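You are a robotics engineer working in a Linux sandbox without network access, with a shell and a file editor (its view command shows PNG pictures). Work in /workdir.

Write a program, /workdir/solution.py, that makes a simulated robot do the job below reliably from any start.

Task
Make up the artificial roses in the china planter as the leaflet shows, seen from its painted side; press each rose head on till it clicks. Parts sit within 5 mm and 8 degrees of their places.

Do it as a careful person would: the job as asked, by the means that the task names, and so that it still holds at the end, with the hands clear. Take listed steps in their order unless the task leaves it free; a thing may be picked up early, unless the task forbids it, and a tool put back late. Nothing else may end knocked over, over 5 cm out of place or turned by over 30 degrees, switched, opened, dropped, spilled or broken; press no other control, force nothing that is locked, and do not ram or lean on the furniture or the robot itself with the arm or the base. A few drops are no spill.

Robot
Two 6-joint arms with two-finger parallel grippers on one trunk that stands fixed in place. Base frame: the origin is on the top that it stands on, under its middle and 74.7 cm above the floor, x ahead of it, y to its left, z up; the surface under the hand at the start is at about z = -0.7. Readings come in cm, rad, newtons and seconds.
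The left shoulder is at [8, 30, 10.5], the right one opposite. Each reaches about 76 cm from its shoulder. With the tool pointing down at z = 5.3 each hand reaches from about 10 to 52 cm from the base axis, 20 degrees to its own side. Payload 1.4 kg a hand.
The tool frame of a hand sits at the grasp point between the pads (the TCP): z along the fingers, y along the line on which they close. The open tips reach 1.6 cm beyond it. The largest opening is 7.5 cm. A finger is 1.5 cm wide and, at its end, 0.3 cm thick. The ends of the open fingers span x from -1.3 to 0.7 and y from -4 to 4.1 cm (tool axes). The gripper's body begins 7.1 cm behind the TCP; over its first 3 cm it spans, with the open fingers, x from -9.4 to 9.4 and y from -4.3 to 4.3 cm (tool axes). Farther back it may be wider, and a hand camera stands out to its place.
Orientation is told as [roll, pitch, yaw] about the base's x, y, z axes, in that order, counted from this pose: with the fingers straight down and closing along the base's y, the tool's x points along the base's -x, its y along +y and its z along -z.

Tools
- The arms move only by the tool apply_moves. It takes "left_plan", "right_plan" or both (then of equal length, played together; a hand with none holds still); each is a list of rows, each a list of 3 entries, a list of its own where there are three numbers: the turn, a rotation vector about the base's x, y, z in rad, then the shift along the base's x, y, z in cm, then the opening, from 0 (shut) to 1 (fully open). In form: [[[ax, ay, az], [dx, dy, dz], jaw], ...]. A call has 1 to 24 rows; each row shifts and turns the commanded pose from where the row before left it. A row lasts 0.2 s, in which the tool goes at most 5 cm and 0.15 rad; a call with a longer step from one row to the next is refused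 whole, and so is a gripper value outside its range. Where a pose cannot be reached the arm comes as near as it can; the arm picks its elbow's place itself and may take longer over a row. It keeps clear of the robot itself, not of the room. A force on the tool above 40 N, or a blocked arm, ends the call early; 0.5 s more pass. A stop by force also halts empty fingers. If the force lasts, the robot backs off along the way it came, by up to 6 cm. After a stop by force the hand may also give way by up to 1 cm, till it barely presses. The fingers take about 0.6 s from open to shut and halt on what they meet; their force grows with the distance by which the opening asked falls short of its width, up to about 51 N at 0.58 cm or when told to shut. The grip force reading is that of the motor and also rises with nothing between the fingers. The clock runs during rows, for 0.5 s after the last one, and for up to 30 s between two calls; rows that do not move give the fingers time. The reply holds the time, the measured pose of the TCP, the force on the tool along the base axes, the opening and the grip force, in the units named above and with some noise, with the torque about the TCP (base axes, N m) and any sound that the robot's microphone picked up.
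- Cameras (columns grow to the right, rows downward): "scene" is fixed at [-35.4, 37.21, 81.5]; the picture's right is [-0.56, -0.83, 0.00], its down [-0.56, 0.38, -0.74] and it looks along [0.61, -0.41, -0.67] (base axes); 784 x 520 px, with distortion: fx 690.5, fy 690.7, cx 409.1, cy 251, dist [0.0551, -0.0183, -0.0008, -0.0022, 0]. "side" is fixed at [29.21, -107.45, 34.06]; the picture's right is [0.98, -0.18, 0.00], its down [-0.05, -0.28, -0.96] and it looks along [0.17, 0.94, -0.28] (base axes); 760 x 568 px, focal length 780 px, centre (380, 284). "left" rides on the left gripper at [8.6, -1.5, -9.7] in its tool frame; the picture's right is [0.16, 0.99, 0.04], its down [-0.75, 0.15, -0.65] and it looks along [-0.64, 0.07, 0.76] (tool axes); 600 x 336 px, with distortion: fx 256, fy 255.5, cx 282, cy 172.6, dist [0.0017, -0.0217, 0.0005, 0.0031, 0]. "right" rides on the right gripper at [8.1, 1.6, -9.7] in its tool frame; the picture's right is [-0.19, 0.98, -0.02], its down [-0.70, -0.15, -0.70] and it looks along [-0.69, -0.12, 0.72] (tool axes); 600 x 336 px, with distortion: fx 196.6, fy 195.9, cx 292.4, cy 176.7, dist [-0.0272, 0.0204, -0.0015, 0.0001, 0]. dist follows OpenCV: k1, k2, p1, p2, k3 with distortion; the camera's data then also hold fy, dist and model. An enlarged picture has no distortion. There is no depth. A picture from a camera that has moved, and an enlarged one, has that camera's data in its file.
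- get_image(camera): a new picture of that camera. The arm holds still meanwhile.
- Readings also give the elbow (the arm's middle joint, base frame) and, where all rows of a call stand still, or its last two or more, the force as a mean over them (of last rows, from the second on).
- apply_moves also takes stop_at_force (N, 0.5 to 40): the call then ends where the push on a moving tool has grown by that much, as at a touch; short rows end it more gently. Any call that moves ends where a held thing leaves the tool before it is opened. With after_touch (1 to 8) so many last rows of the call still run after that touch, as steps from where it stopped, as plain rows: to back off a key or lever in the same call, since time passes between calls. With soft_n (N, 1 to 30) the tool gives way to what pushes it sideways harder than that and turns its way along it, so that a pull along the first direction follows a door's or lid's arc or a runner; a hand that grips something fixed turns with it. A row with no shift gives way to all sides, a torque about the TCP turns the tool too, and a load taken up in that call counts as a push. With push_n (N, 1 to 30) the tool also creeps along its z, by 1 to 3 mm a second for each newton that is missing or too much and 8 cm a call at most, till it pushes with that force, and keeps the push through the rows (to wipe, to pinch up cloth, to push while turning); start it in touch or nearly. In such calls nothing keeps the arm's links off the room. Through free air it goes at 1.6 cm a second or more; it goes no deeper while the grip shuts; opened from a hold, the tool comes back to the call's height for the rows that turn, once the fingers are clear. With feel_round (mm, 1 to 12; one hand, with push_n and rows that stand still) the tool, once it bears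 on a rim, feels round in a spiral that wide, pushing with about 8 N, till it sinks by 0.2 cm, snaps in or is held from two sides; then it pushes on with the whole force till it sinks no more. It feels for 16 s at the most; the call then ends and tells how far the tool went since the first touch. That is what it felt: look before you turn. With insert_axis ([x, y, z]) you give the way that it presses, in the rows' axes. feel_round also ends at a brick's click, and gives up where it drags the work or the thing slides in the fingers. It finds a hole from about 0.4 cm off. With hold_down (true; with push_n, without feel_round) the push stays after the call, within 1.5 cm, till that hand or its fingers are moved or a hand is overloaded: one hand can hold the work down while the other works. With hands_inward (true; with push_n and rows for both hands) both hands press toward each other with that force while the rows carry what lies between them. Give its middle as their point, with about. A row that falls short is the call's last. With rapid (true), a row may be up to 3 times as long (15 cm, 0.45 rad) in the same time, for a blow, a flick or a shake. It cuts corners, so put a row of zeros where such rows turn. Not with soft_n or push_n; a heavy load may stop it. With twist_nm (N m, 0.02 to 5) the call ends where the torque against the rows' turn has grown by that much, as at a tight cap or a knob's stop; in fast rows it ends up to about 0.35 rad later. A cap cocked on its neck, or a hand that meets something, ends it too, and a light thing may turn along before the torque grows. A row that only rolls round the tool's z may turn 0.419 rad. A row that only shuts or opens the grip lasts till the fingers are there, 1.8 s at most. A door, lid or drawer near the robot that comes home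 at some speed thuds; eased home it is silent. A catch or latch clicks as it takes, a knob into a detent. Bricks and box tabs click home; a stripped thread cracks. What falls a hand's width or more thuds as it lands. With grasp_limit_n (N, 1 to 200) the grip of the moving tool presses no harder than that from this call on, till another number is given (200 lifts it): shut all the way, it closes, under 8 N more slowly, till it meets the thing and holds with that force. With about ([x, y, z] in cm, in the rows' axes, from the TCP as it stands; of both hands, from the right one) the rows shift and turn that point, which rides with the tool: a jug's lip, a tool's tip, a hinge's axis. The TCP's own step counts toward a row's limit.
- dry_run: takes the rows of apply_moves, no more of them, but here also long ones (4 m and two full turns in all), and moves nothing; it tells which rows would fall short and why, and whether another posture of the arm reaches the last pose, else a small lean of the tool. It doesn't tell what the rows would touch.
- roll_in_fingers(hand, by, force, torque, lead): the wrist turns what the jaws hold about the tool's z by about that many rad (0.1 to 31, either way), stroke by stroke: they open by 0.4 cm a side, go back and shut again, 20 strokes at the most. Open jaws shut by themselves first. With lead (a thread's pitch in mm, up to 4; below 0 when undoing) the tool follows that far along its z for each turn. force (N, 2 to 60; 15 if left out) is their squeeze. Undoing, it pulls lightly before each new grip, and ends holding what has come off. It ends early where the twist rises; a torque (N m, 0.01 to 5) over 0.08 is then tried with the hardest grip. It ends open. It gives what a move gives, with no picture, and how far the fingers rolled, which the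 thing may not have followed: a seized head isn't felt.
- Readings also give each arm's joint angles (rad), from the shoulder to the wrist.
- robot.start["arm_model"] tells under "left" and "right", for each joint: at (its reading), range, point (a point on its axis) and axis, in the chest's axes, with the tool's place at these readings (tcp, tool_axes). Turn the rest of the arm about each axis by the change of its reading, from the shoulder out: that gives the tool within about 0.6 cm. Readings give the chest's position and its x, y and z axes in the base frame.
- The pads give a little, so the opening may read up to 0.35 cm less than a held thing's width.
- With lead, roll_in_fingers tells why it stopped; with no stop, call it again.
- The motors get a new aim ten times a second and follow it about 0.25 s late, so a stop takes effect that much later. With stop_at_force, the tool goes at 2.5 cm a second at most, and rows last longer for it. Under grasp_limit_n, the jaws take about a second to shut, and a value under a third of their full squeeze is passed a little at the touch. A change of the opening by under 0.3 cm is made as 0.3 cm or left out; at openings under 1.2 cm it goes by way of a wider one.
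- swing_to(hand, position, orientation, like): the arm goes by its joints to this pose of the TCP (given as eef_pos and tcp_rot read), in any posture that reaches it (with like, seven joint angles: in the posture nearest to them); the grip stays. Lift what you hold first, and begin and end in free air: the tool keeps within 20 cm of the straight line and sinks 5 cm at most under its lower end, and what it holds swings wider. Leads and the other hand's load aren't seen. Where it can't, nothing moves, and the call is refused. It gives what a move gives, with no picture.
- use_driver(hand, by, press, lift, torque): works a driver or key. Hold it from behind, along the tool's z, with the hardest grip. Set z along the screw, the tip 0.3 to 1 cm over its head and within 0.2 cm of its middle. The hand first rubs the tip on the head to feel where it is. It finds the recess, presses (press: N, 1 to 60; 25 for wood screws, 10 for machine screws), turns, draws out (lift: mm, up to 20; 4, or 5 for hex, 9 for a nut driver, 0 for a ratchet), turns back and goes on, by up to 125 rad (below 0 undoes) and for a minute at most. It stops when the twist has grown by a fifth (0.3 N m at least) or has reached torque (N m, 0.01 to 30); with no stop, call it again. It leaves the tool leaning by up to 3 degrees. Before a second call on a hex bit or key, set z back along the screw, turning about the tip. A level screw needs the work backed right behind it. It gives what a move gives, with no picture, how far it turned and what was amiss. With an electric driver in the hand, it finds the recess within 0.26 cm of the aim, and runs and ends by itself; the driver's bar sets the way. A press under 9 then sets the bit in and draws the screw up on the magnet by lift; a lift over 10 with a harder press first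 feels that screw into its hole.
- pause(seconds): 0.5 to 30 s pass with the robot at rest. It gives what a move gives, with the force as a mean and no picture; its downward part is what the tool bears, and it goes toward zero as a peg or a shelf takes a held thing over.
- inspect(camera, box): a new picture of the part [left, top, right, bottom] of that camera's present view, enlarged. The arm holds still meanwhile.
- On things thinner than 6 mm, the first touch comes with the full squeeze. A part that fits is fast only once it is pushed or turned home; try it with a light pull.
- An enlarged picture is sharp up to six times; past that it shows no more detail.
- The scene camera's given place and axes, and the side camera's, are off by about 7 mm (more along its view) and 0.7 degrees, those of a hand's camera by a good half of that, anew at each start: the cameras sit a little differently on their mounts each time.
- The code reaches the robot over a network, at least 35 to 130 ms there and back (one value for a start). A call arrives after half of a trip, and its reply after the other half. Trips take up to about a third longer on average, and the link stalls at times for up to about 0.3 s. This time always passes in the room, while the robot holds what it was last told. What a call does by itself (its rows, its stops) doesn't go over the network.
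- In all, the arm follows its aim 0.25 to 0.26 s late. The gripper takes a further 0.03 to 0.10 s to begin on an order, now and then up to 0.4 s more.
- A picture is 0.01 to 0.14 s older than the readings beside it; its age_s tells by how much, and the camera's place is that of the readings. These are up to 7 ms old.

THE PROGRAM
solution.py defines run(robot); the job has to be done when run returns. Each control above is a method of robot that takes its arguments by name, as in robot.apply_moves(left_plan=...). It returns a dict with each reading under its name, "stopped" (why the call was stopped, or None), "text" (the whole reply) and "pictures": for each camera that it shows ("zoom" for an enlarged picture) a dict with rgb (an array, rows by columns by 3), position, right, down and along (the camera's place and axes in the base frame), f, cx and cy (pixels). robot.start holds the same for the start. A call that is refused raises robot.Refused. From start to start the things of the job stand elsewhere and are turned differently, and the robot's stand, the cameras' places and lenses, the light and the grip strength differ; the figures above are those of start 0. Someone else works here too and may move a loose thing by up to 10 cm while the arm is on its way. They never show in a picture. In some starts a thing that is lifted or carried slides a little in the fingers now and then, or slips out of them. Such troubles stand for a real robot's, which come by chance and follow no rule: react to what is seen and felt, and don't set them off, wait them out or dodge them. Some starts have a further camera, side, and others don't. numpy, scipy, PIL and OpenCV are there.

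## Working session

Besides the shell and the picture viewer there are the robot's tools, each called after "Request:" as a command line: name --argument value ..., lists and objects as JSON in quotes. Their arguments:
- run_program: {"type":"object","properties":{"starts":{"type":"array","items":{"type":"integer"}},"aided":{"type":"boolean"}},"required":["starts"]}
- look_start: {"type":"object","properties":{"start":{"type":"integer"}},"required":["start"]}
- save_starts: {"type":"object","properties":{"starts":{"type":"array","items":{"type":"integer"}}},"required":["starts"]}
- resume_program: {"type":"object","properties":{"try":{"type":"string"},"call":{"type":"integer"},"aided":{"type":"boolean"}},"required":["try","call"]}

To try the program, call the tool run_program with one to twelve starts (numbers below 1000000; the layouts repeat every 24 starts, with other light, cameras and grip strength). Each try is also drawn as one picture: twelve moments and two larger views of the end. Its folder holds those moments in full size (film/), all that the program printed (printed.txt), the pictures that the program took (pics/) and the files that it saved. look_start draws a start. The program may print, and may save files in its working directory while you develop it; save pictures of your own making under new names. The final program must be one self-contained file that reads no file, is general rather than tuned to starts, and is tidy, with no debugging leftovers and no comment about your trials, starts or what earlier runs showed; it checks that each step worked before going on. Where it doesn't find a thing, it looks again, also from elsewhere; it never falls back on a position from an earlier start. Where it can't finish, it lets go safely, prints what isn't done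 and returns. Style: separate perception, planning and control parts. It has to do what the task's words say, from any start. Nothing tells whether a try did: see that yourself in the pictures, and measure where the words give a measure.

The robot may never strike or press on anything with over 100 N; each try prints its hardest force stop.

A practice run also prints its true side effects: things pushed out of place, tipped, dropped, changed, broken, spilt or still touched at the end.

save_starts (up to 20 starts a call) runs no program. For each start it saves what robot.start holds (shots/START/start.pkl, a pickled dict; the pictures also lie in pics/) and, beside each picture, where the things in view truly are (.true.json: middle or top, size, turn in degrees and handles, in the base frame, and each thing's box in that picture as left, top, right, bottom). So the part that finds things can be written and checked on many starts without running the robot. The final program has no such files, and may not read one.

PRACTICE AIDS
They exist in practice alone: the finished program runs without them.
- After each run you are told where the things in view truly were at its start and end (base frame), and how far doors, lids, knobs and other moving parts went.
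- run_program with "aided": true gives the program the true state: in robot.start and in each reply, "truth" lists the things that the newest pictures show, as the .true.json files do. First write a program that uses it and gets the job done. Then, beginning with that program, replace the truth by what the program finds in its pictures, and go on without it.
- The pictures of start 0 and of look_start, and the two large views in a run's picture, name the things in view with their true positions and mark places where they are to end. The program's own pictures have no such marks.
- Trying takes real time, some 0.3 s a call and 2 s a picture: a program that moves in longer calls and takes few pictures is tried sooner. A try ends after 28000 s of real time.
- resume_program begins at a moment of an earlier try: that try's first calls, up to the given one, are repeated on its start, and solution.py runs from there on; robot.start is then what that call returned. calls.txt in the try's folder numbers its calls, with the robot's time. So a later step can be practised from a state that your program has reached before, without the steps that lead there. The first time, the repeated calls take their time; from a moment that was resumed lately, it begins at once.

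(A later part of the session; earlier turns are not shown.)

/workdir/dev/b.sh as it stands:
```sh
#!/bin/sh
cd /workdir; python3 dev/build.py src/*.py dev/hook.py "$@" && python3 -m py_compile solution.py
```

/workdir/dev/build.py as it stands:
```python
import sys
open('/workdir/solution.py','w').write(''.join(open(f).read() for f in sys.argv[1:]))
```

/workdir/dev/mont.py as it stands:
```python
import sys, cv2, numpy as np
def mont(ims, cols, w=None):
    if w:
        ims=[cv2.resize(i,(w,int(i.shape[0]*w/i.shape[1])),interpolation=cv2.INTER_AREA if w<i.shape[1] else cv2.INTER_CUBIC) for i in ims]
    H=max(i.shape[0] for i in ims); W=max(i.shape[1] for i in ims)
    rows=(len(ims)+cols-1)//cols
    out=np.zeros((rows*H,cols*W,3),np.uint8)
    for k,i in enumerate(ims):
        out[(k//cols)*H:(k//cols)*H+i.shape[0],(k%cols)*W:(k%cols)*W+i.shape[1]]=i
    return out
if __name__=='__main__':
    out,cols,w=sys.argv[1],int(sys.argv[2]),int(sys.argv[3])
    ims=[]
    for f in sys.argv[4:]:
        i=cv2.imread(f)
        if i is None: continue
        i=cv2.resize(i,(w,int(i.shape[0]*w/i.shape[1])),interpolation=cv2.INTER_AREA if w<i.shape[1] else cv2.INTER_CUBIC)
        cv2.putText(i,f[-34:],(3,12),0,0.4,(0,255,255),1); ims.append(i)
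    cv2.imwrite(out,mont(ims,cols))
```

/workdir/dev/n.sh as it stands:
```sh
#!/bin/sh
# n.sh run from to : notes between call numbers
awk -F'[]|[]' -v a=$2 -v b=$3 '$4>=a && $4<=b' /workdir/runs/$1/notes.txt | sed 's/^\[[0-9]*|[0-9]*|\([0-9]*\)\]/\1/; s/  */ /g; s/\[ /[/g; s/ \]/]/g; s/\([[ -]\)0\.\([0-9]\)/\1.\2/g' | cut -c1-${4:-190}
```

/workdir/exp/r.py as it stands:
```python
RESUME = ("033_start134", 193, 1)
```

```bash
cd /workdir && cat src/65_station.py && cat src/40_space.py
```

```text
TALLEST_THING = 20.5


class Station:
    """Both arms and what is known of the table: moves safely, and takes pictures."""

    def __init__(self, robot):
        self.link = Link(robot)
        self.arms = self.link.arms = [Arm(self.link, hand) for hand in SIDE]
        self.fixtures = {"leaflet": (pose(position=(80, 0, 0)), (30, 60, 29), 0.0)}
        self.floor, self.parts, self.bare_spots = TALLEST_THING, [], []
        cells = grid(np.arange(-4.0, 80, 5), np.arange(-72.0, 74, 5), [2.0])
        self.table = cells[np.min([length((cells - arm.chain.foot)[:, :2]) for arm in self.arms], axis=0) < 72]

    def other(self, arm):
        return self.arms[self.arms[0] is arm]

    @property
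    def free_arms(self):
        return [arm for arm in self.arms if not arm.held]

    def space(self, arm, opening=None, without=(), alone=False, extra=()):
        """The room that an arm has: now, or with the other arm parked, or with parts taken away or added."""
        solids = [part.solid() for part in (*self.parts, *extra) if part not in (*without, arm.held)]
        other, load = self.other(arm), None
        if arm.held:
            balls = arm.held.balls()
            load = np.c_[apply(arm.grip, balls[:, :3]), balls[:, 3]]
        others = [other.balls(q)[:-FINGER_COUNT] for q in other.reserved] + [other.balls(other.parked if alone else None)]
        return Space(arm, [*self.fixtures.values(), *solids], self.floor, np.vstack(others),
                     max(arm.width, arm.jaw * FULL_OPENING) if opening is None else opening, load)

    def screens(self):
        """The fingers and fixtures, as wedges that block the sight."""
        return ([wedge for arm in self.arms for wedge in finger_wedges(arm.pose, arm.width)]
                + [solid_wedge(solid) for name, solid in self.fixtures.items() if name != "wall"])

    def wedges(self, without=()):
        return [wedge for part in self.parts if part not in without for wedge in part.wedges()]

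    def view(self, arm, points=None, margin=0.0):
        balls = np.vstack([STAND_BALLS] + [each.balls()[:-FINGER_COUNT] for each in self.arms])
        return View(arm.photograph(points, margin), arm.pose @ arm.mount, arm.hand, balls, self.screens())

    def move(self, arm, q):
        if travel(q, arm.joints) > 1.5:
            path = plan_path(self.space(arm), arm.joints, q)
            if path is None:
                raise Trouble(f"no free way for the {arm.hand} arm")
            arm.follow(path, 0.7 if arm.held else 1.0)

    def visit(self, arm, postures):
        """Goes to each of the postures that it can get to."""
        for q in postures:
            try:
                self.move(arm, q)
            except Dropped:
                raise
            except Trouble as trouble:
                note("skipped", trouble)
                continue
            yield q

    def park(self, arm):
        self.move(arm, arm.parked)

    def rise(self):
        """Lifts both hands straight up over everything, leaning them no more than the reach demands."""
        for arm in self.arms:
            start, path = arm.pose, []
            axis = np.cross(unit(start[:3, 3] - arm.chain.foot), UP)
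            leans = rot_exp(np.linspace(0, 1, 21)[:, None] * unit(axis)) @ start[:3, :3]
            for height in np.linspace(start[2, 3] + 1, TALLEST_THING + 5, 8):
                q, room = arm.chain.solve(pose(leans, np.r_[start[:2, 3], height]))
                path.append(q[np.argmax(np.minimum(room, 0.05))])
            arm.follow(path, 0.7, smooth=True)
            arm.jaw = 0.0

    def overview(self, cells, count):
        """Pictures of some cells of the table from high up, in tiles."""
        arms = self.free_arms
        for arm in arms:
            self.park(arm)
            arm.jaw = 0.0
        spaces, views = [self.space(arm, 0.0) for arm in arms], []
        for space in spaces:
            space.floor = TALLEST_THING
        wedges = [solid_wedge(self.fixtures["leaflet"]), *(solid_wedge(part.solid()) for part in self.parts[:2])]
        for arm, postures in zip(arms, plan_survey(spaces, arms, cells, wedges, count)):
            for _ in self.visit(arm, postures):
                lens = View(arm.lens, arm.pose @ arm.mount, None, arm.balls())
                shown = cells[lens.shows(cells, 0, wedges)]
                tiles = (lens.project(shown) > lens.size / 2) @ [1, 2]
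                views += [self.view(arm, shown[tiles == tile], 3.0) for tile in range(4) if (tiles == tile).sum() > 3]
            self.park(arm)
        return views

    def look_at(self, points, margin, elevation, beside=(), without=()):
        """Takes the free arm that is better placed for it to where it sees the points. Gives its view, or None."""
        sight = points, self.screens(), self.wedges(without), beside, elevation
        plans = [(*plan_watch(self.space(arm, 0.0), arm, *sight), arm) for arm in self.free_arms]
        for _, q, arm in sorted(plans, key=lambda plan: -plan[0]):
            if q is not None:
                if self.space(arm).clearance(arm.joints)[0] > 1.0:
                    arm.jaw = 0.0
                for _ in self.visit(arm, [q]):
                    return self.view(arm, points, margin)
        return None


class LeafletReader:
    """Finds the leaflet, and calibrates both arms on views of it."""

    def __init__(self, station):
        self.station, self.size = station, 1.0
        self.sightings, self.postures, self.whites = [], [], {hand: [] for hand in SIDE}
        self.sheet = self.find()
        station.fixtures.update(leaflet=leaflet_solid(self.sheet, 1.0, 5.0), wall=wall_solid(self.sheet, []))
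        self.model = sheet_layout(4)
        self.reference = self.face()
        self.model = flatten(blur(self.reference, 1.3), np.linalg.inv(sheet_raster(SHEET_DETAIL)), 4)

    def find(self):
        """The sheet's rough pose."""
        planes = [sheet_pose(np.array([x, y, 13.0]), facing)
                  for x, y, facing in grid(np.arange(54, 92, 3.5), [-18, 0, 18], np.arange(-0.8, 0.81, 0.16))]
        for out, turn in ((16, 0.3), (20, 0.0), (24, 0.6)):
            found = []
            for arm in self.station.arms:
                side = SIDE[arm.hand]
                self.station.move(arm, arm.chain.solve(pose(tool_rotation(-side * turn, 0.8), (40, side * out, 28)))[0])
                view = self.station.view(arm)
                score, homography = search_sheet(view, planes, 14.0)
                if score > 0.25:
                    sheet = sheet_from_homography(view, homography)
                    view = self.station.view(arm, apply(sheet, SHEET_POINTS), 5.0)
                    found.append((*align_sheet(view, sheet_to_picture(view, sheet), sheet_layout(4)), view))
            score, homography, view = max(found, key=lambda item: item[0], default=(0, None, None))
            if score > 0.55:
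                return sheet_from_homography(view, homography)
        raise Trouble("the leaflet was not found")

    def face(self):
        """A flattened grey picture of the whole sheet, taken from in front of it."""
        for border in (2.5, 1.5, 0.5, 0.0, -1.0):
            corners = apply(self.sheet, grid(*np.linspace(-border, SHEET + border, 3).T, [0]))
            view = self.station.look_at(corners, 2.0, (0.3, 0.8), [corners[1]])
            score, homography = self.match(view) if view else (0.0, None)
            note("face", border, score)
            if score > 0.6:
                self.sheet = sheet_from_homography(view, homography)
                return flatten(view.rgb, sheet_to_picture(view, self.sheet), SHEET_DETAIL).mean(2)
        raise Trouble("the leaflet could not be seen as a whole")

    @property
    def scaled(self):
        return self.sheet @ np.diag([self.size, self.size, 1, 1])

    @property
    def floor(self):
        """The table's height, as the leaflet's stand tells it."""
        return apply(self.scaled, (SHEET[0] / 2, SHEET[1], 0))[2] - 0.7

    def match(self, view):
        _, homography = search_sheet(view, [self.scaled @ pose(position=UP * depth) for depth in (-6, -3, 0, 3, 6)], 8.0)
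        return (0.0, None) if homography is None else align_sheet(view, homography, self.model)

    def sight(self, arm):
        view = self.station.view(arm, apply(self.scaled, SHEET_POINTS), 3.0)
        _, homography = self.match(view)
        pairs = None if homography is None else match_sheet(view, homography, self.reference)
        if pairs is not None:
            self.sightings.append((view, *pairs))
            self.postures.append((arm.hand, arm.read + sag(arm.read), arm.play))
            self.whites[arm.hand].append(paper_white(flatten(view.rgb, cv2.findHomography(*pairs)[0], 4)))

    def calibrate(self, count):
        """Takes about count more views with each hand, and fits the arms to all views so far."""
        station = self.station
        for arm in station.arms:
            wanted = len(self.whites[arm.hand]) + count
            for _ in range(3):
                missing = wanted - len(self.whites[arm.hand])
                if missing >= 2:
                    for _ in station.visit(arm, plan_calibration(station.space(arm), arm, self.sheet, missing)):
                        self.sight(arm)
            station.park(arm)
        if min(map(len, self.whites.values())) < 4:
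            raise Trouble("the leaflet could not be seen well enough")
        mounts = {arm.hand: arm.given_mount for arm in station.arms}
        fitted, self.sheet, self.size = calibrate(self.postures, true_sheet_poses(self.sightings), mounts, self.sheet)
        for arm in station.arms:
            arm.adopt(fitted[arm.hand])
        station.fixtures.update(leaflet=leaflet_solid(self.sheet, self.size, 0.8),
                                wall=wall_solid(self.sheet, station.parts))

    def colours(self):
        """The roses' colours from left to right, once two close looks at the leaflet agree on them."""
        eyes, readings = [], []
        for _ in range(6):
            view = self.station.look_at(apply(self.scaled, SHEET_ROSES), 4.0, (0.3, 1.0), eyes[-1:])
            if view:
                flat = flatten(blur(view.rgb, 1.0), sheet_to_picture(view, self.scaled), SHEET_DETAIL)
                colours = read_colours(flat, np.median(self.whites[view.hand], axis=0))
                if colours and colours in readings:
                    return colours
                eyes.append(view.eye), readings.append(colours)
        raise Trouble("the colours on the leaflet could not be read")


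# =============================================================================================
# Planning
# =============================================================================================

FINGER_COUNT = 2 * len(FINGER_BALLS)
LINK_COUNT = len(UPPER_ARM_BALLS) + len(FOREARM_BALLS)
JOINT_LEVER = np.array([45.0, 40.0, 35.0, 25.0, 20.0, 14.0])     # cm that the hand travels for a rad
TRAVEL_MARGIN = 2.5


class Space:
    """The room that one arm has: solids, a floor, the rest of the robot, and what the hand carries."""

    def __init__(self, arm, solids, floor, others, opening, load=None):
        self.chain, self.mount, self.floor, self.others = arm.chain, arm.mount, floor, others
        self.opening, self.load = opening, np.zeros((0, 4)) if load is None else load
        frames = inverse(np.array([place for place, _, _ in solids]))
        self.axes = np.float32(frames[:, :3, :3].transpose(2, 1, 0).reshape(3, -1))
        self.origins = np.float32(frames[:, :3, 3].T.ravel())
        self.halves = np.float32([half for _, half, _ in solids]).T.ravel()
        self.radii = np.float32([radius for _, _, radius in solids])

    def distance(self, points):
        """Distance from points to the nearest solid."""
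        beyond = np.abs(np.float32(points.reshape(-1, 3)) @ self.axes + self.origins) - self.halves
        beyond = np.maximum(beyond, 0).reshape(len(beyond), 3, -1) ** 2
        return (np.sqrt(beyond[:, 0] + beyond[:, 1] + beyond[:, 2]) - self.radii).min(1).reshape(points.shape[:-1])

    def gaps(self, q):
        """For each posture: the gap round the arm, that under its fingers, and that round its load."""
        links = self.chain.links(q)
        centres, radii = arm_balls(links, self.opening, self.mount)
        gap, height = self.distance(centres) - radii, centres[..., 2] - radii - self.floor
        height[:, :len(UPPER_ARM_BALLS)] = gap[:, :2] = np.inf
        gap = np.minimum(gap, self.robot_gap(centres, radii, LINK_COUNT))
        arm = np.minimum(gap.min(1), height[:, :-FINGER_COUNT].min(1) - BOARD_HEIGHT)
        load = np.full(len(q), np.inf)
        if len(self.load):
            points, radii = apply(links[-1], self.load[:, :3]), self.load[:, 3]
            both = np.concatenate([centres[:, :LINK_COUNT], points], 1)
            own = self.robot_gap(both, np.r_[np.zeros(LINK_COUNT), radii], LINK_COUNT)[:, LINK_COUNT:]
            above = points[..., 2] - self.floor - BOARD_HEIGHT
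            load = np.minimum(np.minimum(self.distance(points), above) - radii, own).min(1)
        return arm, height[:, -FINGER_COUNT:].min(1), load

    def robot_gap(self, centres, radii, first):
        """Gap to the mast and the other arm and, from ball number first on, to this arm's foot and upper arm."""
        out, up = length(centres[..., :2]), centres[..., 2]
        gap = np.min([np.hypot(np.maximum(out - radius, 0), np.maximum(up - top, 0)) for radius, top in MAST], axis=0)
        if len(self.others):
            apart = cdist(centres.reshape(-1, 3), self.others[:, :3]) - self.others[:, 3] - 1.0
            gap = np.minimum(gap, apart.min(1).reshape(gap.shape))
        hand = centres[:, first:]
        foot = length(np.maximum(np.abs(hand - self.chain.foot * [1, 1, 0]) - [2.2, 9.0, 3.5], 0)) - 3.0
        shoulder, bone = centres[:, :1], centres[:, len(UPPER_ARM_BALLS) - 1, None] - centres[:, :1]
        along = np.clip(((hand - shoulder) * bone).sum(-1, keepdims=True) / UPPER_ARM ** 2, 0, 1)
        gap[:, first:] = np.minimum(gap[:, first:], np.minimum(foot, length(hand - shoulder - along * bone) - 4.6))
        return gap - radii

    def clearance(self, q):
        arm, under, load = self.gaps(np.atleast_2d(q))
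        return np.min([arm, under - BOARD_HEIGHT, load], axis=0)


def travel(a, b):
    return length((a - b) * JOINT_LEVER)


def plan_path(space, start, goal):
    """Joint waypoints from start to goal that keep clear, or None. The margin tapers off at tight ends."""
    ends = np.array([start, goal])
    tools, tight = space.chain.forward(ends), np.minimum(space.clearance(ends), TRAVEL_MARGIN)

    def fits(q):
        away = np.stack([travel(q, start), travel(q, goal)], 1)
        needed = np.minimum((tight - 0.25 + 0.13 * np.maximum(away - 2, 0)).min(1), TRAVEL_MARGIN)
        return (space.clearance(q) >= needed) & (space.chain.is_usual(q, -0.05) | (away.min(1) < 5))

    def passes(a, b):
        q = np.linspace(a, b, 3 + int(travel(a, b) / 1.5))
        return fits(q[2::5]).all() and fits(q).all()

    if passes(start, goal):
        return [goal]
    nodes, verdicts = ends, {}
    for count in (12, 40, 120, 240):
        shifts = RANDOM.normal([0, 0, 7], [5, 5, 5], (count, 2, 3)) * RANDOM.uniform(0.3, 1.5, (count, 2, 1))
        raised = space.chain.solve(shifted(tools, shifts))[0].reshape(-1, 6)
        between = start + RANDOM.uniform(-0.1, 1.1, (2 * count, 1)) * (goal - start)
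        between += RANDOM.normal([0, -0.45, 0, 0, 0, 0], [0.15, 0.35, 0.3, 0.3, 0.2, 0.2], between.shape)
        fresh = np.clip(np.vstack([raised, between]), space.chain.low + 0.1, space.chain.high - 0.06)
        fresh = fresh[space.chain.is_usual(fresh, 0.05)]
        nodes = np.vstack([nodes, fresh[fits(fresh)]])
        costs = travel(nodes[:, None], nodes[None]) + 10.0
        for (i, j), good in verdicts.items():
            costs[i, j] = costs[j, i] = costs[i, j] * good
        for _ in range(100 + 2 * count):
            before, route = dijkstra(costs, indices=0, return_predecessors=True)[1], [1]
            if before[1] < 0:
                break
            while route[0] != 0:
                route.insert(0, before[route[0]])
            for i, j in zip(route, route[1:]):
                if (i, j) not in verdicts:
                    verdicts[i, j] = passes(nodes[i], nodes[j])
                if not verdicts[i, j]:
                    costs[i, j] = costs[j, i] = 0
                    break
            else:
                return list(nodes[route[1:]])
    return None


def postures_facing(arm, eyes, points, opening, share=1.0, sway=0.45):
    """Random postures with the camera at the eyes and the points in its picture, clear of the fingers."""
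    toward = points.mean(0) - eyes
    count, axis = len(eyes), arm.mount[:3, 2]
    tilt = np.arctan2(length(toward[:, :2]), -toward[:, 2]) - math.atan2(-axis[0], axis[2])
    R = tool_rotation(bearing(toward) + RANDOM.normal(0, sway, count), tilt + RANDOM.uniform(-0.25, 0.6, count))
    R = R @ rot_z(RANDOM.normal(0, 0.6 * sway, count))
    tools = pose(R, eyes - R @ arm.mount[:3, 3])
    q, room = arm.chain.solve(tools)
    kept = np.flatnonzero((room > 0.08) & (np.abs(q[:, 4]) < 1.0))
    local = apply(inverse(tools[kept]), points).reshape(-1, 3)
    lens = View(arm.lens, arm.mount, None, PALM_BALLS, finger_wedges(np.eye(4), opening))
    kept = kept[lens.shows(local, 12).reshape(len(kept), len(points)).mean(1) >= share]
    return kept, q[kept]


def plan_calibration(space, arm, sheet, count):
    """Postures that show the leaflet and tell the most about the arm's errors, in a short tour."""
    points = apply(sheet, SHEET_POINTS)
    eyes = RANDOM.uniform([5, -15, space.floor + 3], [45, 50, 60], (6000, 3)) * [1, SIDE[arm.hand], 1]
    eyes = eyes[angle_between(points.mean(0) - eyes, sheet[:3, 2]) < 0.95]
    q = postures_facing(arm, eyes, points, space.opening, 0.75, 0.8)[1][:600]
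    q = q[space.clearance(q) > TRAVEL_MARGIN]
    effects = []
    for posture in q:
        links = arm.chain.links(posture)
        camera = links[-1] @ arm.mount
        R, lever = camera[:3, :3], points.mean(0) - camera[:3, 3]
        mount = np.block([[np.cross(R.T, lever).T * 0.007, R * 0.4], [R * 0.007, np.zeros((3, 3))]])
        effect = np.c_[jacobian(links, points.mean(0)) * 0.03, mount, np.diag([1, 1, 1, 0.02, 0.02, 0.02])]
        effects.append(effect / np.repeat([0.08, 0.002], 3)[:, None])
    effects, known, chosen = np.array(effects), np.eye(18), []
    for _ in range(min(count, len(q))):
        gain = np.linalg.slogdet(np.eye(6) + effects @ np.linalg.inv(known) @ effects.transpose(0, 2, 1))[1]
        gain[chosen] = -1
        chosen.append(int(gain.argmax()))
        known = known + effects[chosen[-1]].T @ effects[chosen[-1]]
    return tour(arm.joints, q[chosen])


def tour(start, postures):
    left, order = list(postures), [start]
    while left:
        order.append(left.pop(int(np.argmin(travel(np.array(left), order[-1])))))
    return order[1:]


def plan_survey(spaces, arms, cells, wedges, count):
    """High postures for both arms from which every cell is seen well, from several sides."""
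    options = []
    for arm, space in zip(arms, spaces):
        q = RANDOM.uniform([-1.9, -1.0, 0.6, 0.2, -0.7, -1.9], [1.9, 0.7, 2.0, 1.45, 0.7, 1.9], (900, 6))
        tools = arm.chain.forward(q)
        cameras = tools @ arm.mount
        good = ((cameras[:, 2, 2] < -0.3) & (cameras[:, 2, 3] < space.floor + 26) & (np.abs(tools[:, :2, 3]) < 58).all(1)
                & arm.chain.is_usual(q, 0.08))
        good[good] = space.clearance(q[good]) > TRAVEL_MARGIN
        for posture, tool, camera in zip(q[good], tools[good], cameras[good]):
            palm = np.c_[apply(tool, PALM_BALLS[:, :3]), PALM_BALLS[:, 3]]
            view = View(arm.lens, camera, None, np.vstack([STAND_BALLS, palm]), finger_wedges(tool, space.opening))
            rays = cells - view.eye
            worth = view.shows(cells, 10, wedges) * np.clip(1.7 - length(rays) / 55, 0, 1) * -unit(rays)[:, 2]
            options.append((arm, posture, worth, unit(rays)))
    covered, chosen = np.zeros(len(cells)), []
    novelty = np.array([worth for _, _, worth, _ in options])
    for _ in range(count):
        best = int((np.exp(-covered) - np.exp(-covered - novelty)).sum(1).argmax())
        covered, chosen = covered + novelty[best], chosen + [options[best]]
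        for row, (_, _, _, rays) in zip(novelty, options):
            row *= np.where(options[best][2] > 0.2, np.clip(length(rays - options[best][3]) / 0.4, 0.2, 1), 1)
    return [tour(arm.joints, [posture for owner, posture, _, _ in chosen if owner is arm]) for arm in arms]


def plan_watch(space, arm, points, screens, things, beside, elevation):
    """A posture from which the arm's camera sees the points, from another side than the eyes beside do.

    elevation is the range of angles at which it may look down. Screens and things must not stand in
    front of the points, and things had better not stand behind them. Gives the posture's merit too.
    """
    middle, count = points.mean(0), 12000
    up, away = RANDOM.uniform(*elevation, count), RANDOM.uniform(11 + length(points - middle).max(), 65, count)
    rays = heading(RANDOM.uniform(-math.pi, math.pi, count)) * np.cos(up)[:, None] + np.sin(up)[:, None] * UP
    eyes, merit = middle + rays * away[:, None], -np.maximum(away - 22, 0) / 50
    if len(beside):
        apart = np.min([np.abs(np.sin(bearing(rays) - bearing(eye - middle))) for eye in beside], axis=0)
        merit += 2.0 * np.sqrt(np.minimum(apart, 0.9))
    kept, q = postures_facing(arm, eyes, points, space.opening)
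    merit = merit[kept] - travel(q, arm.joints) / 400
    order = np.argsort(-merit)[:500]
    order = order[space.clearance(q[order]) > TRAVEL_MARGIN] if len(order) else order
    if not len(order):
        return -np.inf, None
    eyes = np.repeat(eyes[kept[order]], len(points), axis=0)
    lines = np.tile(points, (len(order), 1)) - eyes
    thing = first_hit(eyes, unit(lines), None, things)
    screen = first_hit(eyes, unit(lines), np.vstack([space.others[:-FINGER_COUNT], STAND_BALLS]), screens)
    hidden = (np.minimum(thing, screen) < length(lines) - 0.3).reshape(len(order), -1).mean(1)
    merit = merit[order] - 2.5 * hidden - np.isfinite(thing).reshape(len(order), -1).mean(1)
    best = np.argmax(merit - 99 * (hidden > 0.7))
    return (merit[best], q[order[best]]) if hidden[best] <= 0.7 else (-np.inf, None)
```

```bash
cd /workdir && echo 'RESUME = ("033_start134", 192, 1)' > exp/r.py && dev/b.sh exp/r.py && tail -3 solution.py && dev/n.sh 033_start134 185 330 170 | head -70
```

```text
        note(traceback.format_exc()); print(traceback.format_exc()[-700:])
    note("END", resource.getrusage(resource.RUSAGE_SELF).ru_maxrss // 1024, "MB")
RESUME = ("033_start134", 192, 1)
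188 guesses white rose [1.14 .92 .82 .68 .79 .95 .88 .63 .6 .67 .8 .72 .87 .63]
188 place white rose 1.14 .99 [49.14 -16.48 -.16] [-.01 -0. 1.]
190 colours .05 ['yellow', 'blue', 'red', 'white', 'pink']
192 colours .04 ['yellow', 'blue', 'red', 'white', 'pink']
192 take block -.91 left tilt .15 [0. 0. 5.43] [12.76 -12.45 -.11] None
197 place block 1.73 [.97] .94 [12.78 -12.37 -.09] [0. -0. 1.]
197 confirm [.05 .05 -.03]
201 grip [.02 -.03 .08] 4.8 [.5 1.1 .4]
203 carry -.67 [-.53 -.04 2.09 1.05 .15 1.15]
209 guesses block [1.54 1.36 1.4 1.14 1.09 1.11 .92]
209 guesses planter [1.88 1.75 1.7 1.44 1.36 1.39 1.38]
209 joint 1 [.97 .92 .94 .91 .83 .77] [.92, .97] rel [.43 .66 4.65] tilt [-.29 -.05] [0. -0.] twist -.01 sd [.05 .04 .03] slip [.04 0. -0.] cross .88
216 dip [.04 -.01 -.1] [-.8 1.2 -1.3]
218 block [.13 .49 .03] [.5 1. -1.2]
219 block [-.09 .32 .98] [.8 -1.1 7.]
220 block [-.02 .02 .22] [-1.8 -.4 7.9]
221 block [-.04 -.26 1.07] [0. -1.7 11.8]
221 TROUBLE the block stuck in the planter
224 carry -.61 [-1.43 .52 1.45 1.03 .04 .06]
236 guesses block [1.73 1.69 1.68]
236 place block 1.73 [.94 .98] .94 [11.41 -8.87 -.17] [.01 -0. 1.]
240 place planter 2.14 [.91 .97] .94 [28.1 19.47 -.2] [-0. -0. 1.]
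240 take block -.89 left tilt .15 [0. 0. 5.43] [11.41 -8.87 -.17] None
243 place block 1.68 [.97] .97 [11.48 -8.78 -.07] [.01 -.01 1.]
243 confirm [.06 .07 -.1]
248 grip [.1 .04 .04] 4.8 [-.2 1.7 -.4]
250 carry -.65 [-.5 -.04 2.09 1.05 .16 1.18]
256 guesses block [1.5 1.33 1.38 1.17 1.1 1.1 .84]
256 guesses planter [1.93 1.78 1.77 1.53 1.45 1.45 1.4]
256 joint 1 [.94 .92 .73 .92 .77 .88] [.93, .99] rel [.51 1.23 4.88] tilt [-.31 -.07] [0. -0.] twist .0 sd [.04 .05 .03] slip [.08 .02 -.08] cross .82
260 dip [-.08 .11 -.15] [1.1 -.6 -.1]
262 block [.14 .5 .07] [-.1 .7 -1.5]
263 block [-.07 .32 .92] [.4 -1.3 5.2]
264 block [-.02 -.11 .29] [-1.3 -.7 2.3]
265 block [-.05 -.39 1.12] [-1.4 -2.8 11.9]
265 TROUBLE the block stuck in the planter
268 carry -.61 [-1.38 .67 1.21 1.1 -.02 -.37]
286 place block 1.67 [.96 .93] .87 [12.88 -12.34 -.26] [-0. -0. 1.]
291 place planter 2.2 [.97 .96] .94 [28.03 19.44 -.13] [-0. -0. 1.]
291 take block -.9 left tilt .15 [0. 0. 5.44] [12.88 -12.34 -.26] None
295 place block 1.73 [.97] .97 [12.83 -12.39 -.17] [-0. -0. 1.]
295 confirm [-.04 -.08 -.08]
299 grip [-.03 -.01 .11] 4.8 [.1 1.4 .1]
301 carry -.68 [-.5 -.04 2.09 1.05 .16 1.18]
307 guesses block [1.51 1.34 1.37 1.09 1.08 1.06 .76]
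307 guesses planter [1.97 1.81 1.82 1.45 1.42 1.39 1.38]
307 joint 1 [.95 .93 .83 .92 .86 .89] [.95, .98] rel [.48 .94 5.01] tilt [-.28 -.07] [0. -0.] twist -.0 sd [.05 .04 .03] slip [.03 -.03 -.1] cross .86
310 dip [.01 .04 .01] [0. -.4 -.5]
312 block [.18 .52 .03] [-.4 .7 -1.]
313 block [-.02 .39 .44] [1.3 -1.7 3.9]
314 block [-.03 .02 .39] [-2.2 -.7 2.5]
315 block [-.1 -.28 1.13] [-.5 -2.6 12.5]
315 TROUBLE the block stuck in the planter
318 carry -.57 [-1.42 .53 1.44 1.01 .04 .04]
```

Request:
resume_program --try "033_start134" --call 192 --aided true

```text
start 134: the program ran to its end; ended at 480 s after 86 calls; force stops 0; side effects: none; picture: runs/036_start134/film.png
truly, at the start (base frame, cm): china planter middle [28.5, 19.4, 2.1], turned -96.0 degrees; stem block middle [13.4, -12.6, 2.3], turned 109.0 degrees; short flower stem middle [27.8, 50.0, 5.5], turned -81.0 degrees; medium flower stem middle [29.7, 38.4, 7.1], turned -81.0 degrees; leaf pair middle [38.2, 55.0, 0.3], turned -143.0 degrees; long flower stem middle [26.9, 53.8, 8.7], turned -81.0 degrees; leaf pair middle [17.2, 21.5, 0.3], turned -153.0 degrees; medium flower stem middle [28.4, 46.1, 7.1], turned -81.0 degrees; leaf pair middle [20.4, 44.6, 0.3], turned 101.0 degrees; short flower stem middle [29.1, 42.3, 5.5], turned -81.0 degrees; yellow rose head middle [51.8, -4.0, 1.1], turned 75.0 degrees; blue rose head middle [38.2, -2.1, 1.1], turned 34.0 degrees; red rose head middle [43.2, -30.6, 1.1], turned 29.0 degrees; white rose head middle [49.8, -16.3, 1.1], turned 174.0 degrees; pink rose head middle [7.9, 8.8, 1.1], turned 71.0 degrees
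truly, at the end (base frame, cm): china planter middle [28.5, 19.4, 2.1], turned -96.0 degrees; stem block middle [28.5, 19.4, 3.3], turned 84.0 degrees; short flower stem middle [27.8, 50.0, 5.5], turned -81.0 degrees; medium flower stem middle [29.7, 38.4, 7.1], turned -81.0 degrees; leaf pair middle [38.2, 55.0, 0.3], turned -143.0 degrees; long flower stem middle [26.9, 53.8, 8.7], turned -81.0 degrees; leaf pair middle [17.2, 21.5, 0.3], turned -153.0 degrees; medium flower stem middle [28.4, 46.1, 7.1], turned -81.0 degrees; leaf pair middle [20.4, 44.6, 0.3], turned 101.0 degrees; short flower stem middle [29.1, 42.3, 5.5], turned -81.0 degrees; yellow rose head middle [51.8, -4.0, 1.1], turned 75.0 degrees; blue rose head middle [38.2, -2.1, 1.1], turned 34.0 degrees; red rose head middle [43.2, -30.6, 1.1], turned 29.0 degrees; white rose head middle [49.8, -16.3, 1.1], turned 174.0 degrees; pink rose head middle [7.9, 8.8, 1.1], turned 71.0 degrees
```

```bash
cd /workdir && dev/n.sh 036_start134 0 330 170 | grep -v guesses | head -70; grep -n "def routes" -A48 src/45_grasp.py
```

```text
0 take block -.91 left tilt .15 [0. 0. 5.43] [12.76 -12.45 -.11] None
5 place block 1.73 [.97] .95 [12.79 -12.37 -.09] [0. -0. 1.]
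5 confirm [.05 .06 -.04]
11 grip [.05 .05 .01] 4.8 [.3 2.4 -.1]
13 carry -.67 [-.51 -.04 2.1 1.05 .16 1.17]
19 joint 1 [.95 .9 .95 .92 .81 .76] [.77, .99] rel [.4 .69 4.63] tilt [-.29 -.06] [-0. -0.] twist -.01 sd [.05 .04 .03] slip [-.02 0. .02] cross .83
23 dip [-.02 .03 -.13] [-.9 1.4 -.8]
25 block [.19 .41 .01] [.2 1.6 -1.3]
26 block [-.04 .29 .47] [1.3 -1.4 2.9]
27 block [-.04 .06 .43] [-1.8 1.1 3.]
28 wiggle [-.07 -.43 1.15] [-.2 -2.3 13.]
29 wiggle [-.05 -.45 1.11] [-1.6 -1. 12.4]
30 block [-.03 -.46 1.08] [-1.9 1.3 10.5]
30 TROUBLE the block stuck in the planter
35 carry -.54 [-1.41 .49 1.49 1.01 .02 -.14]
52 place block 1.87 [.95 .98] .88 [11.28 -8.05 -.12] [.01 0. 1.]
56 place planter 2.13 [.97 .97] .94 [27.92 19.46 -.03] [0. 0. 1.]
56 take block -.85 left tilt .15 [0. 0. 5.43] [11.28 -8.05 -.12] None
59 place block 1.72 [.97] .98 [11.31 -7.99 -.11] [.01 -0. 1.]
59 confirm [.03 .05 -.01]
63 grip [.03 .04 -.02] 4.8 [-.3 1. 2.1]
65 carry -.64 [-.5 -.04 2.1 1.04 .16 1.18]
71 joint 1 [.95 .95 .79 .92 .83 .84] [.91, .98] rel [.73 .97 4.71] tilt [-.3 -.06] [-0. -0.] twist .0 sd [.04 .04 .03] slip [.06 .02 .03] cross .86
73 dip [-.04 .08 -.07] [1.3 -1.2 .8]
75 block [.17 .53 .02] [-.8 2.6 -1.1]
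76 block [-.12 .49 .15] [.4 -.5 .1]
77 block [-.06 .29 .27] [.1 1.7 1.1]
78 block [-.08 -.09 -.02] [-.1 -1.1 .7]
79 down .8 [-.7 -.7 7.2]
84 place block 1.46 [.97 .97] .94 [28.19 19.51 .88] [-.01 -0. 1.]
84 check block offset .02 high .04 twist -.0 True
86 END 236 MB
161:    def routes(self):
162-        """Each way to the seat, as a run of the part's poses."""
163-        if self.part.kind == "block":
164-            return block_routes(self.base)
165-        seats = (self.seat @ HANDLING[self.part.kind].spins)[:, None]
166-        return np.vstack([shifted(seats, np.outer([self.depth + over, self.depth, 0], self.base.axis))
167-                          for over in APPROACHES])
168-
169-    def preview(self):
170-        """A stand-in for the part where it will be in the end."""
171-        height = PLANTER_FLOOR
172-        if self.base.kind == "stem":
173-            height += STEM_HEIGHT[self.base.name] - self.DEPTHS[self.part.kind]
174-        return Part(self.part.name, pose(self.upright, self.planter.at((self.along, 0, height))), self.part.scale)
175-
176-
177-def plan_steps(parts, colours):
178-    """The leaflet's steps. The planter's x axis runs from left to right as seen from its painted side."""
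179-    planter, block, *loose = parts
180-
181-    def take(name):
182-        return loose.pop([part.name for part in loose].index(name))
183-
184-    stems = [take(name) for name in STEM_ROW]
185-    return ([Step(block, planter, planter)]
186-            + [Step(stems[k], block, planter, HOLES[k]) for k in (2, 1, 3, 0, 4)]
187-            + [Step(take("leaf"), stems[k], planter, HOLES[k]) for k in (1, 3, 2)]
188-            + [Step(take(colours[k] + " rose"), stems[k], planter, HOLES[k]) for k in (0, 4, 1, 3, 2)])
189-
190-
191-def comfort(space, tools):
192-    """How well an arm gets through runs of tool poses: below CRAMPED barely, minus infinity not at all."""
193-    q, room = space.chain.solve(tools)
194-    room = room.min(-1)
195-    merit, kept = np.full(room.shape, -np.inf), room > -0.035
196-    if kept.any():
197-        q, room = q[kept], room[kept]
198-        gap, under, _ = space.gaps(q.reshape(-1, 6))
199-        gap = np.minimum(gap, 5 * (under + 0.35)).reshape(len(q), -1).min(1)
200-        strain = 0.05 / np.maximum(room, 0.01) + 0.6 / np.maximum(gap + 0.2, 0.1)
201-        strain -= 100 * np.minimum(room, 0) + 40 * np.minimum(gap + 0.1, 0)
202-        strain += 0.15 * (q[:, -1, 4:] ** 2).sum(1) + 3 * np.maximum(np.abs(q[..., 4]).max(1) - 0.9, 0)
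203-        strain += 1.5 * np.maximum(1.15 - q[:, -1, 2], 0)
204-        merit[kept] = np.where(gap > -0.5, CRAMPED * ((gap < 0.1) | (room < 0.035)) - strain, -np.inf)
205-    return merit
206-
207-
208-def pick_comfort(space, part, tools):
209-    """A rose may roll, and is best taken with the fingers closing on a level line."""
```

```bash
cd /workdir && sed -n 1,160p src/45_grasp.py; grep -n "^PLANTER\|^BLOCK\|^HOLES" src/15_kit.py
```

```text
# ---- Grasps, and the routes by which the parts go into their places ----

class Handling:
    """How a kind of part is handled.

    The fingers open by play beyond its width, and hold it when they close to between least and most. The hand
    comes in from hover cm behind, and lifts the part by lift. The part looks the same after any of its spins.
    """

    def __init__(self, width, least, most, play, force, hover, lift, spins):
        self.width, self.least, self.most, self.play = width, least, most, play
        self.force, self.hover, self.lift = force, hover, lift
        self.spins = pose(rot_z(np.linspace(0, 2 * math.pi, spins, endpoint=False)))


HANDLING = {"block": Handling(5.1, 4.0, 5.8, play=2.0, force=40, hover=4.5, lift=4.0, spins=2),
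            "stem": Handling(0.66, 0.12, 1.35, play=1.9, force=20, hover=6.0, lift=4.5, spins=24),
            "leaf": Handling(1.27, 0.4, 1.95, play=1.3, force=4, hover=4.0, lift=4.0, spins=2),
            "rose": Handling(4.7, 0.6, 5.4, play=1.6, force=20, hover=4.5, lift=4.0, spins=24)}
HARDEST_PRESS, LIGHT_GRIP = 32.0, 3.0
APPROACHES = 2.5, 1.1   # heights over its base at which a part is first looked at: as a rule, and at long reach
CRAMPED = -15.0         # merit of a grasp that is only a last resort
RELEASE = 0.65          # share of their play that the fingers open to let go


def opening_for(part, share=1.0):
    handling = HANDLING[part.kind]
    return min(handling.width * part.scale + share * handling.play, FULL_OPENING)


def grasp_styles(part):
    """Ways to hold a part: the tool's poses in its frame, their merits, and which are fit to assemble it with."""
    if part.kind == "block":
        styles = grid(np.arange(-0.45, 0.56, 0.1), [0], [0], np.linspace(-4, 4, 5), [BLOCK[2] - 0.35], [0])
        tilt, turn, lean, x, z, depth = styles.T
        merit = -np.abs(tilt - 0.15) - 0.25 * np.abs(x)
    elif part.kind == "leaf":
        tilts = np.arange(-0.3, 0.71, 0.1)
        styles = np.vstack([grid(tilts, np.linspace(-0.6, 0.6, 7), [0], [0], [1.25], [0.9]),
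                            grid(tilts[5:], [-1.45, -1.15, -0.85, 0.85, 1.15, 1.45], [0], [0], [1.7], [0.9]),
                            grid(tilts[2::2], [-0.5, 0, 0.5], [-0.55, -0.3, 0.3, 0.55], [0], [1.15, 1.5], [0.9])])
        tilt, turn, lean, x, z, depth = styles.T
        merit = -np.abs(tilt - 0.45) - np.minimum(3 * turn ** 4, 1.2) - 2.6 * z * np.abs(lean)
    elif part.kind == "rose":
        styles = grid(np.r_[np.arange(-0.45, 0.85, 0.075), 1.0, 1.2, 1.4, 1.6, 1.8], [0], [0], [0], [2.15], [0.5])
        tilt, turn, lean, x, z, depth = styles.T
        merit = -3 * np.abs(tilt - 0.6)
    else:
        height = STEM_HEIGHT[part.name]
        levels = np.arange(8.0, min(height - 1.1, 14.5), 1.2)
        styles = np.vstack([grid(np.arange(0.1, 1.15, 0.13), [0], [0], [0], levels, [0.4]),
                            grid([1.1, 1.25, 1.4], [0], [0], [0], levels, [1.3])])
        styles = styles[(height - styles[:, 4]) * part.scale * np.cos(styles[:, 0]) < 6.0]
        tilt, turn, lean, x, z, depth = styles.T
        merit = -0.15 * np.clip(z * part.scale + 14 * tilt - 18, 0, 4) - 0.4 * np.abs(tilt - 0.45) - (depth > 1)
    return styled_tools(part, styles), merit, (lean == 0) & (np.abs(turn) < 0.7) & ((tilt < 0.9) | (part.kind == "stem"))


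def passing_styles(part):
    """The tool's poses for a hand that holds a part out by its foot, and for the hand that takes it over."""
    if part.kind == "stem":
        styles = (grid(np.outer([1, -1], np.arange(1.1, 2.2, 0.2)).ravel(), [0], [0], [0], [1.5, 3.0], [1.3]),
                  grid([0.3, 0.5, 0.7], [0], [0], [0], [STEM_HEIGHT[part.name] / 2 + 3.5], [0.4]))
    elif part.kind == "leaf":
        styles = (grid(np.arange(-0.3, 0.7, 0.15), [0], [math.pi], [0], [-0.15], [0.9]),
                  grid([0.1, 0.25], [0], [0], [0], [1.8], [0.9]))
    else:
        styles = (grid(np.arange(-0.3, 0.7, 0.15), [0], [math.pi], [0], [0.3], [0.9]),
                  grid([0.3, 0.45, 0.6], [0], [0], [0], [2.15], [0.5]))
    return [styled_tools(part, each) for each in styles]


def styled_tools(part, styles):
    """Tool poses from rows of tilt, turn, lean, the pinched point's x and z, and its depth beyond the TCP."""
    tilt, turn, lean, x, z, depth = styles.T
    R = rot_x(lean) @ tool_rotation(turn, tilt)
    return pose(R, part.scale * np.c_[x, 0 * x, z] - depth[:, None] * R[:, :, 2])


def backed(tool, distance):
    return tool @ pose(position=(0, 0, -distance))


def block_routes(planter):
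    """The block dips one corner into the planter, feels for both walls, and then levels out and sinks."""
    steps = np.array([[0.1, 0.3, 1.2, 0.6, 3.0], [0.1, 0.3, 1.2, 0.6, -0.7], [0.1, 0.3, -0.5, -0.3, -0.7],
                      [0.1, 0.0, -0.8, -0.35, -1.1], [0.0, 0.0, -0.9, 0.0, -1.6], [0.0, 0.0, -0.6, 0.0, -2.7],
                      [0.0, 0.0, 0.0, 0.0, -3.6]])
    pitch, roll, short_x, short_y, height = steps.T
    routes = []
    for end, side in grid([1, -1], [1, -1]):
        corner = planter.scale * BLOCK / 2 * [end, side, 0] + 0.7 * UP
        R = rot_y(end * pitch) @ rot_x(-side * roll)
        places = corner + np.c_[-end * short_x, -side * short_y, height + planter.scale * PLANTER[2]]
        routes += [planter.pose @ pose(R, places - R @ corner) @ spin for spin in HANDLING["block"].spins]
    return np.array(routes)


class Step:
    """One part going into or onto its base, at a place along the planter."""

    DEPTHS = {"block": PLANTER[2] - PLANTER_FLOOR, "stem": BLOCK[2], "leaf": COLLAR_DEPTH + 0.15,
              "rose": SOCKET_DEPTH}

    def __init__(self, part, base, planter, along=0.0):
        self.part, self.base, self.planter, self.along = part, base, planter, along
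        self.clicked = self.done = False

    @property
    def depth(self):
        return self.DEPTHS[self.part.kind] * self.part.scale

    @property
    def mouth(self):
        """Where the part's foot meets the base."""
        if self.part.kind != "stem":
            return self.base.top
        holes = self.base.at(grid(HOLES, [0], [BLOCK[2]]))
        return holes[length(holes - self.planter.at((self.along, 0, 0))).argmin()]

    @property
    def upright(self):
        return rot_z(bearing(self.planter.pose[:3, 0]) + math.pi / 2 * (self.part.kind == "leaf"))

    @property
    def seat(self):
        return pose(rot_between(UP, self.base.axis) @ self.upright, self.mouth - self.depth * self.base.axis)

    @property
    def sunk(self):
        """How far the part's foot is below the mouth."""
        return (self.mouth - self.part.foot) @ self.base.axis

    @property
    def offset(self):
        """How far the part's foot is beside the line along which it goes in."""
        return length(self.mouth - self.sunk * self.base.axis - self.part.foot)

    @property
    def twist(self):
        if self.part.kind not in ("block", "leaf"):
            return 0.0
        return wrap(bearing(self.upright.T @ self.part.pose[:3, 0]), math.pi)

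    @property
    def engaged(self):
        return self.offset < 0.9 and -0.2 < self.sunk < self.depth + 1 and self.part.axis[2] > 0.9

    @property
    def seated(self):
        return (self.engaged and self.sunk > self.depth - 0.45 and abs(self.twist) < 0.085
                and (self.clicked or self.part.kind != "rose"))

    def lined_up(self, depth):
        """The pose nearest to the part's own in which it is in line with its base, its foot at that depth."""
        R = rot_z(-self.twist) @ self.part.pose[:3, :3]
        return pose(rot_between(R[:, 2], self.base.axis) @ R, self.mouth - depth * self.base.axis)

5:PLANTER, PLANTER_WALL, PLANTER_FLOOR = np.array([26.5, 6.5, 5.7]), 0.55, 1.0
6:BLOCK, HOLE_RADIUS, HOLES = np.array([25.1, 5.1, 6.1]), 0.435, 4.95 * np.arange(-2, 3)
```

```bash
cd /workdir && cat dev/L.py | head -40; cat dev/calls.py
```

```text
import sys,pickle,json,glob,os,time
sys.path.insert(0,'/workdir/dev'); os.chdir('/workdir')
from mont import mont
for _f in sorted(glob.glob('/workdir/src/*.py'))+['dev/hook.py']: exec(compile(open(_f).read(),_f,'exec'))
def note(*a): print(*[round(float(v),2) if isinstance(v,(float,np.floating)) else v for v in a])
def snaps(run,name=None):
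    f=glob.glob(f"runs/{run}")[0]; return [(c,n,lambda d=d:_load(d,f)) for c,n,d in _records(f+"/snaps.pkl") if name in (None,n)]
def unpack(d):
    v=View.__new__(View); v.maps={}; v.__dict__.update(d); v.rgb=cv2.imdecode(d['rgb'],1); return v
def loadlog(run):
    D=pickle.load(open(f'runs/{run}/log.pkl','rb')); D['views']=[unpack(d) for d in D['views']]
    D['close']=[(t,[unpack(d) for d in V]) for t,V in D.get('close',[])]
    S,size=D['sheet']; Lv=pose(rot_between(S[:3,2],sheet_pose(np.zeros(3),bearing(S[:3,2]))[:3,2])); D['sheet']=Lv@S,size
    for v in D['views']+[v for t,V in D['close'] for v in V]:
        v.camera=Lv@v.camera; v.balls=np.c_[apply(Lv,v.balls[:,:3]),v.balls[:,3]]; v.wedges=[np.c_[apply(Lv,w[:,:3]),w[:,3]] for w in v.wedges]
    return D
def save(ims,cols,f='/tmp/m.png'): cv2.imwrite(f,mont([np.ascontiguousarray(i[...,::-1]) for i in ims],cols))
def truth(s):
    th={}
    for f in glob.glob(f'shots/{s}/pics/*.true.json'):
        for t in json.load(open(f))['things']: th[(t['name'],tuple(t['centre']))]=t
    return list(th.values())
def draw(v,parts,col=(255,0,255),im=None):
    im=v.rgb.copy() if im is None else im
    for p in parts:
        P=p.at(p.shape.edges(apply(inverse(p.pose),v.eye)/p.scale)[0]); P=P[v.shows(P,0,p.wedges())]
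        for u in v.project(P): cv2.circle(im,tuple(int(k) for k in np.round(u*8)),7,col,-1,cv2.LINE_AA,3)
        if p.kind=='rose': cv2.polylines(im,[cv2.convexHull(v.project(p.at(revolved(*PETALS))).astype(np.int32))],True,col,1)
    return im
exec(open('dev/L.py').read())
run,a,b=sys.argv[1],int(sys.argv[2]),int(sys.argv[3]); what=sys.argv[4:] 
for c,n,k,r in _records(glob.glob(f'runs/{run}')[0]+'/calls.pkl'):
    if a<=c<=b:
        h=k.get('camera') or ('left' if 'left_plan' in k else 'right'); P=k.get(h+'_plan')
        print(c,r.get('clock'),n[:5],h[0],(len(P),np.sum([p[1] for p in P],0),round(P[-1][2],2)) if P else '',r.get(h+'_eef_pos'),r.get(h+'_gripper_width'),r.get(h+'_finger_force'),r.get(h+'_wrist_force'),(r.get('stopped') or '')[:60],r.get('heard') or '',[(t['centre'],t['yaw'],t['tilt']) for t in r.get('truth') or [] if any(w in t['name'] for w in what)] or '')
```

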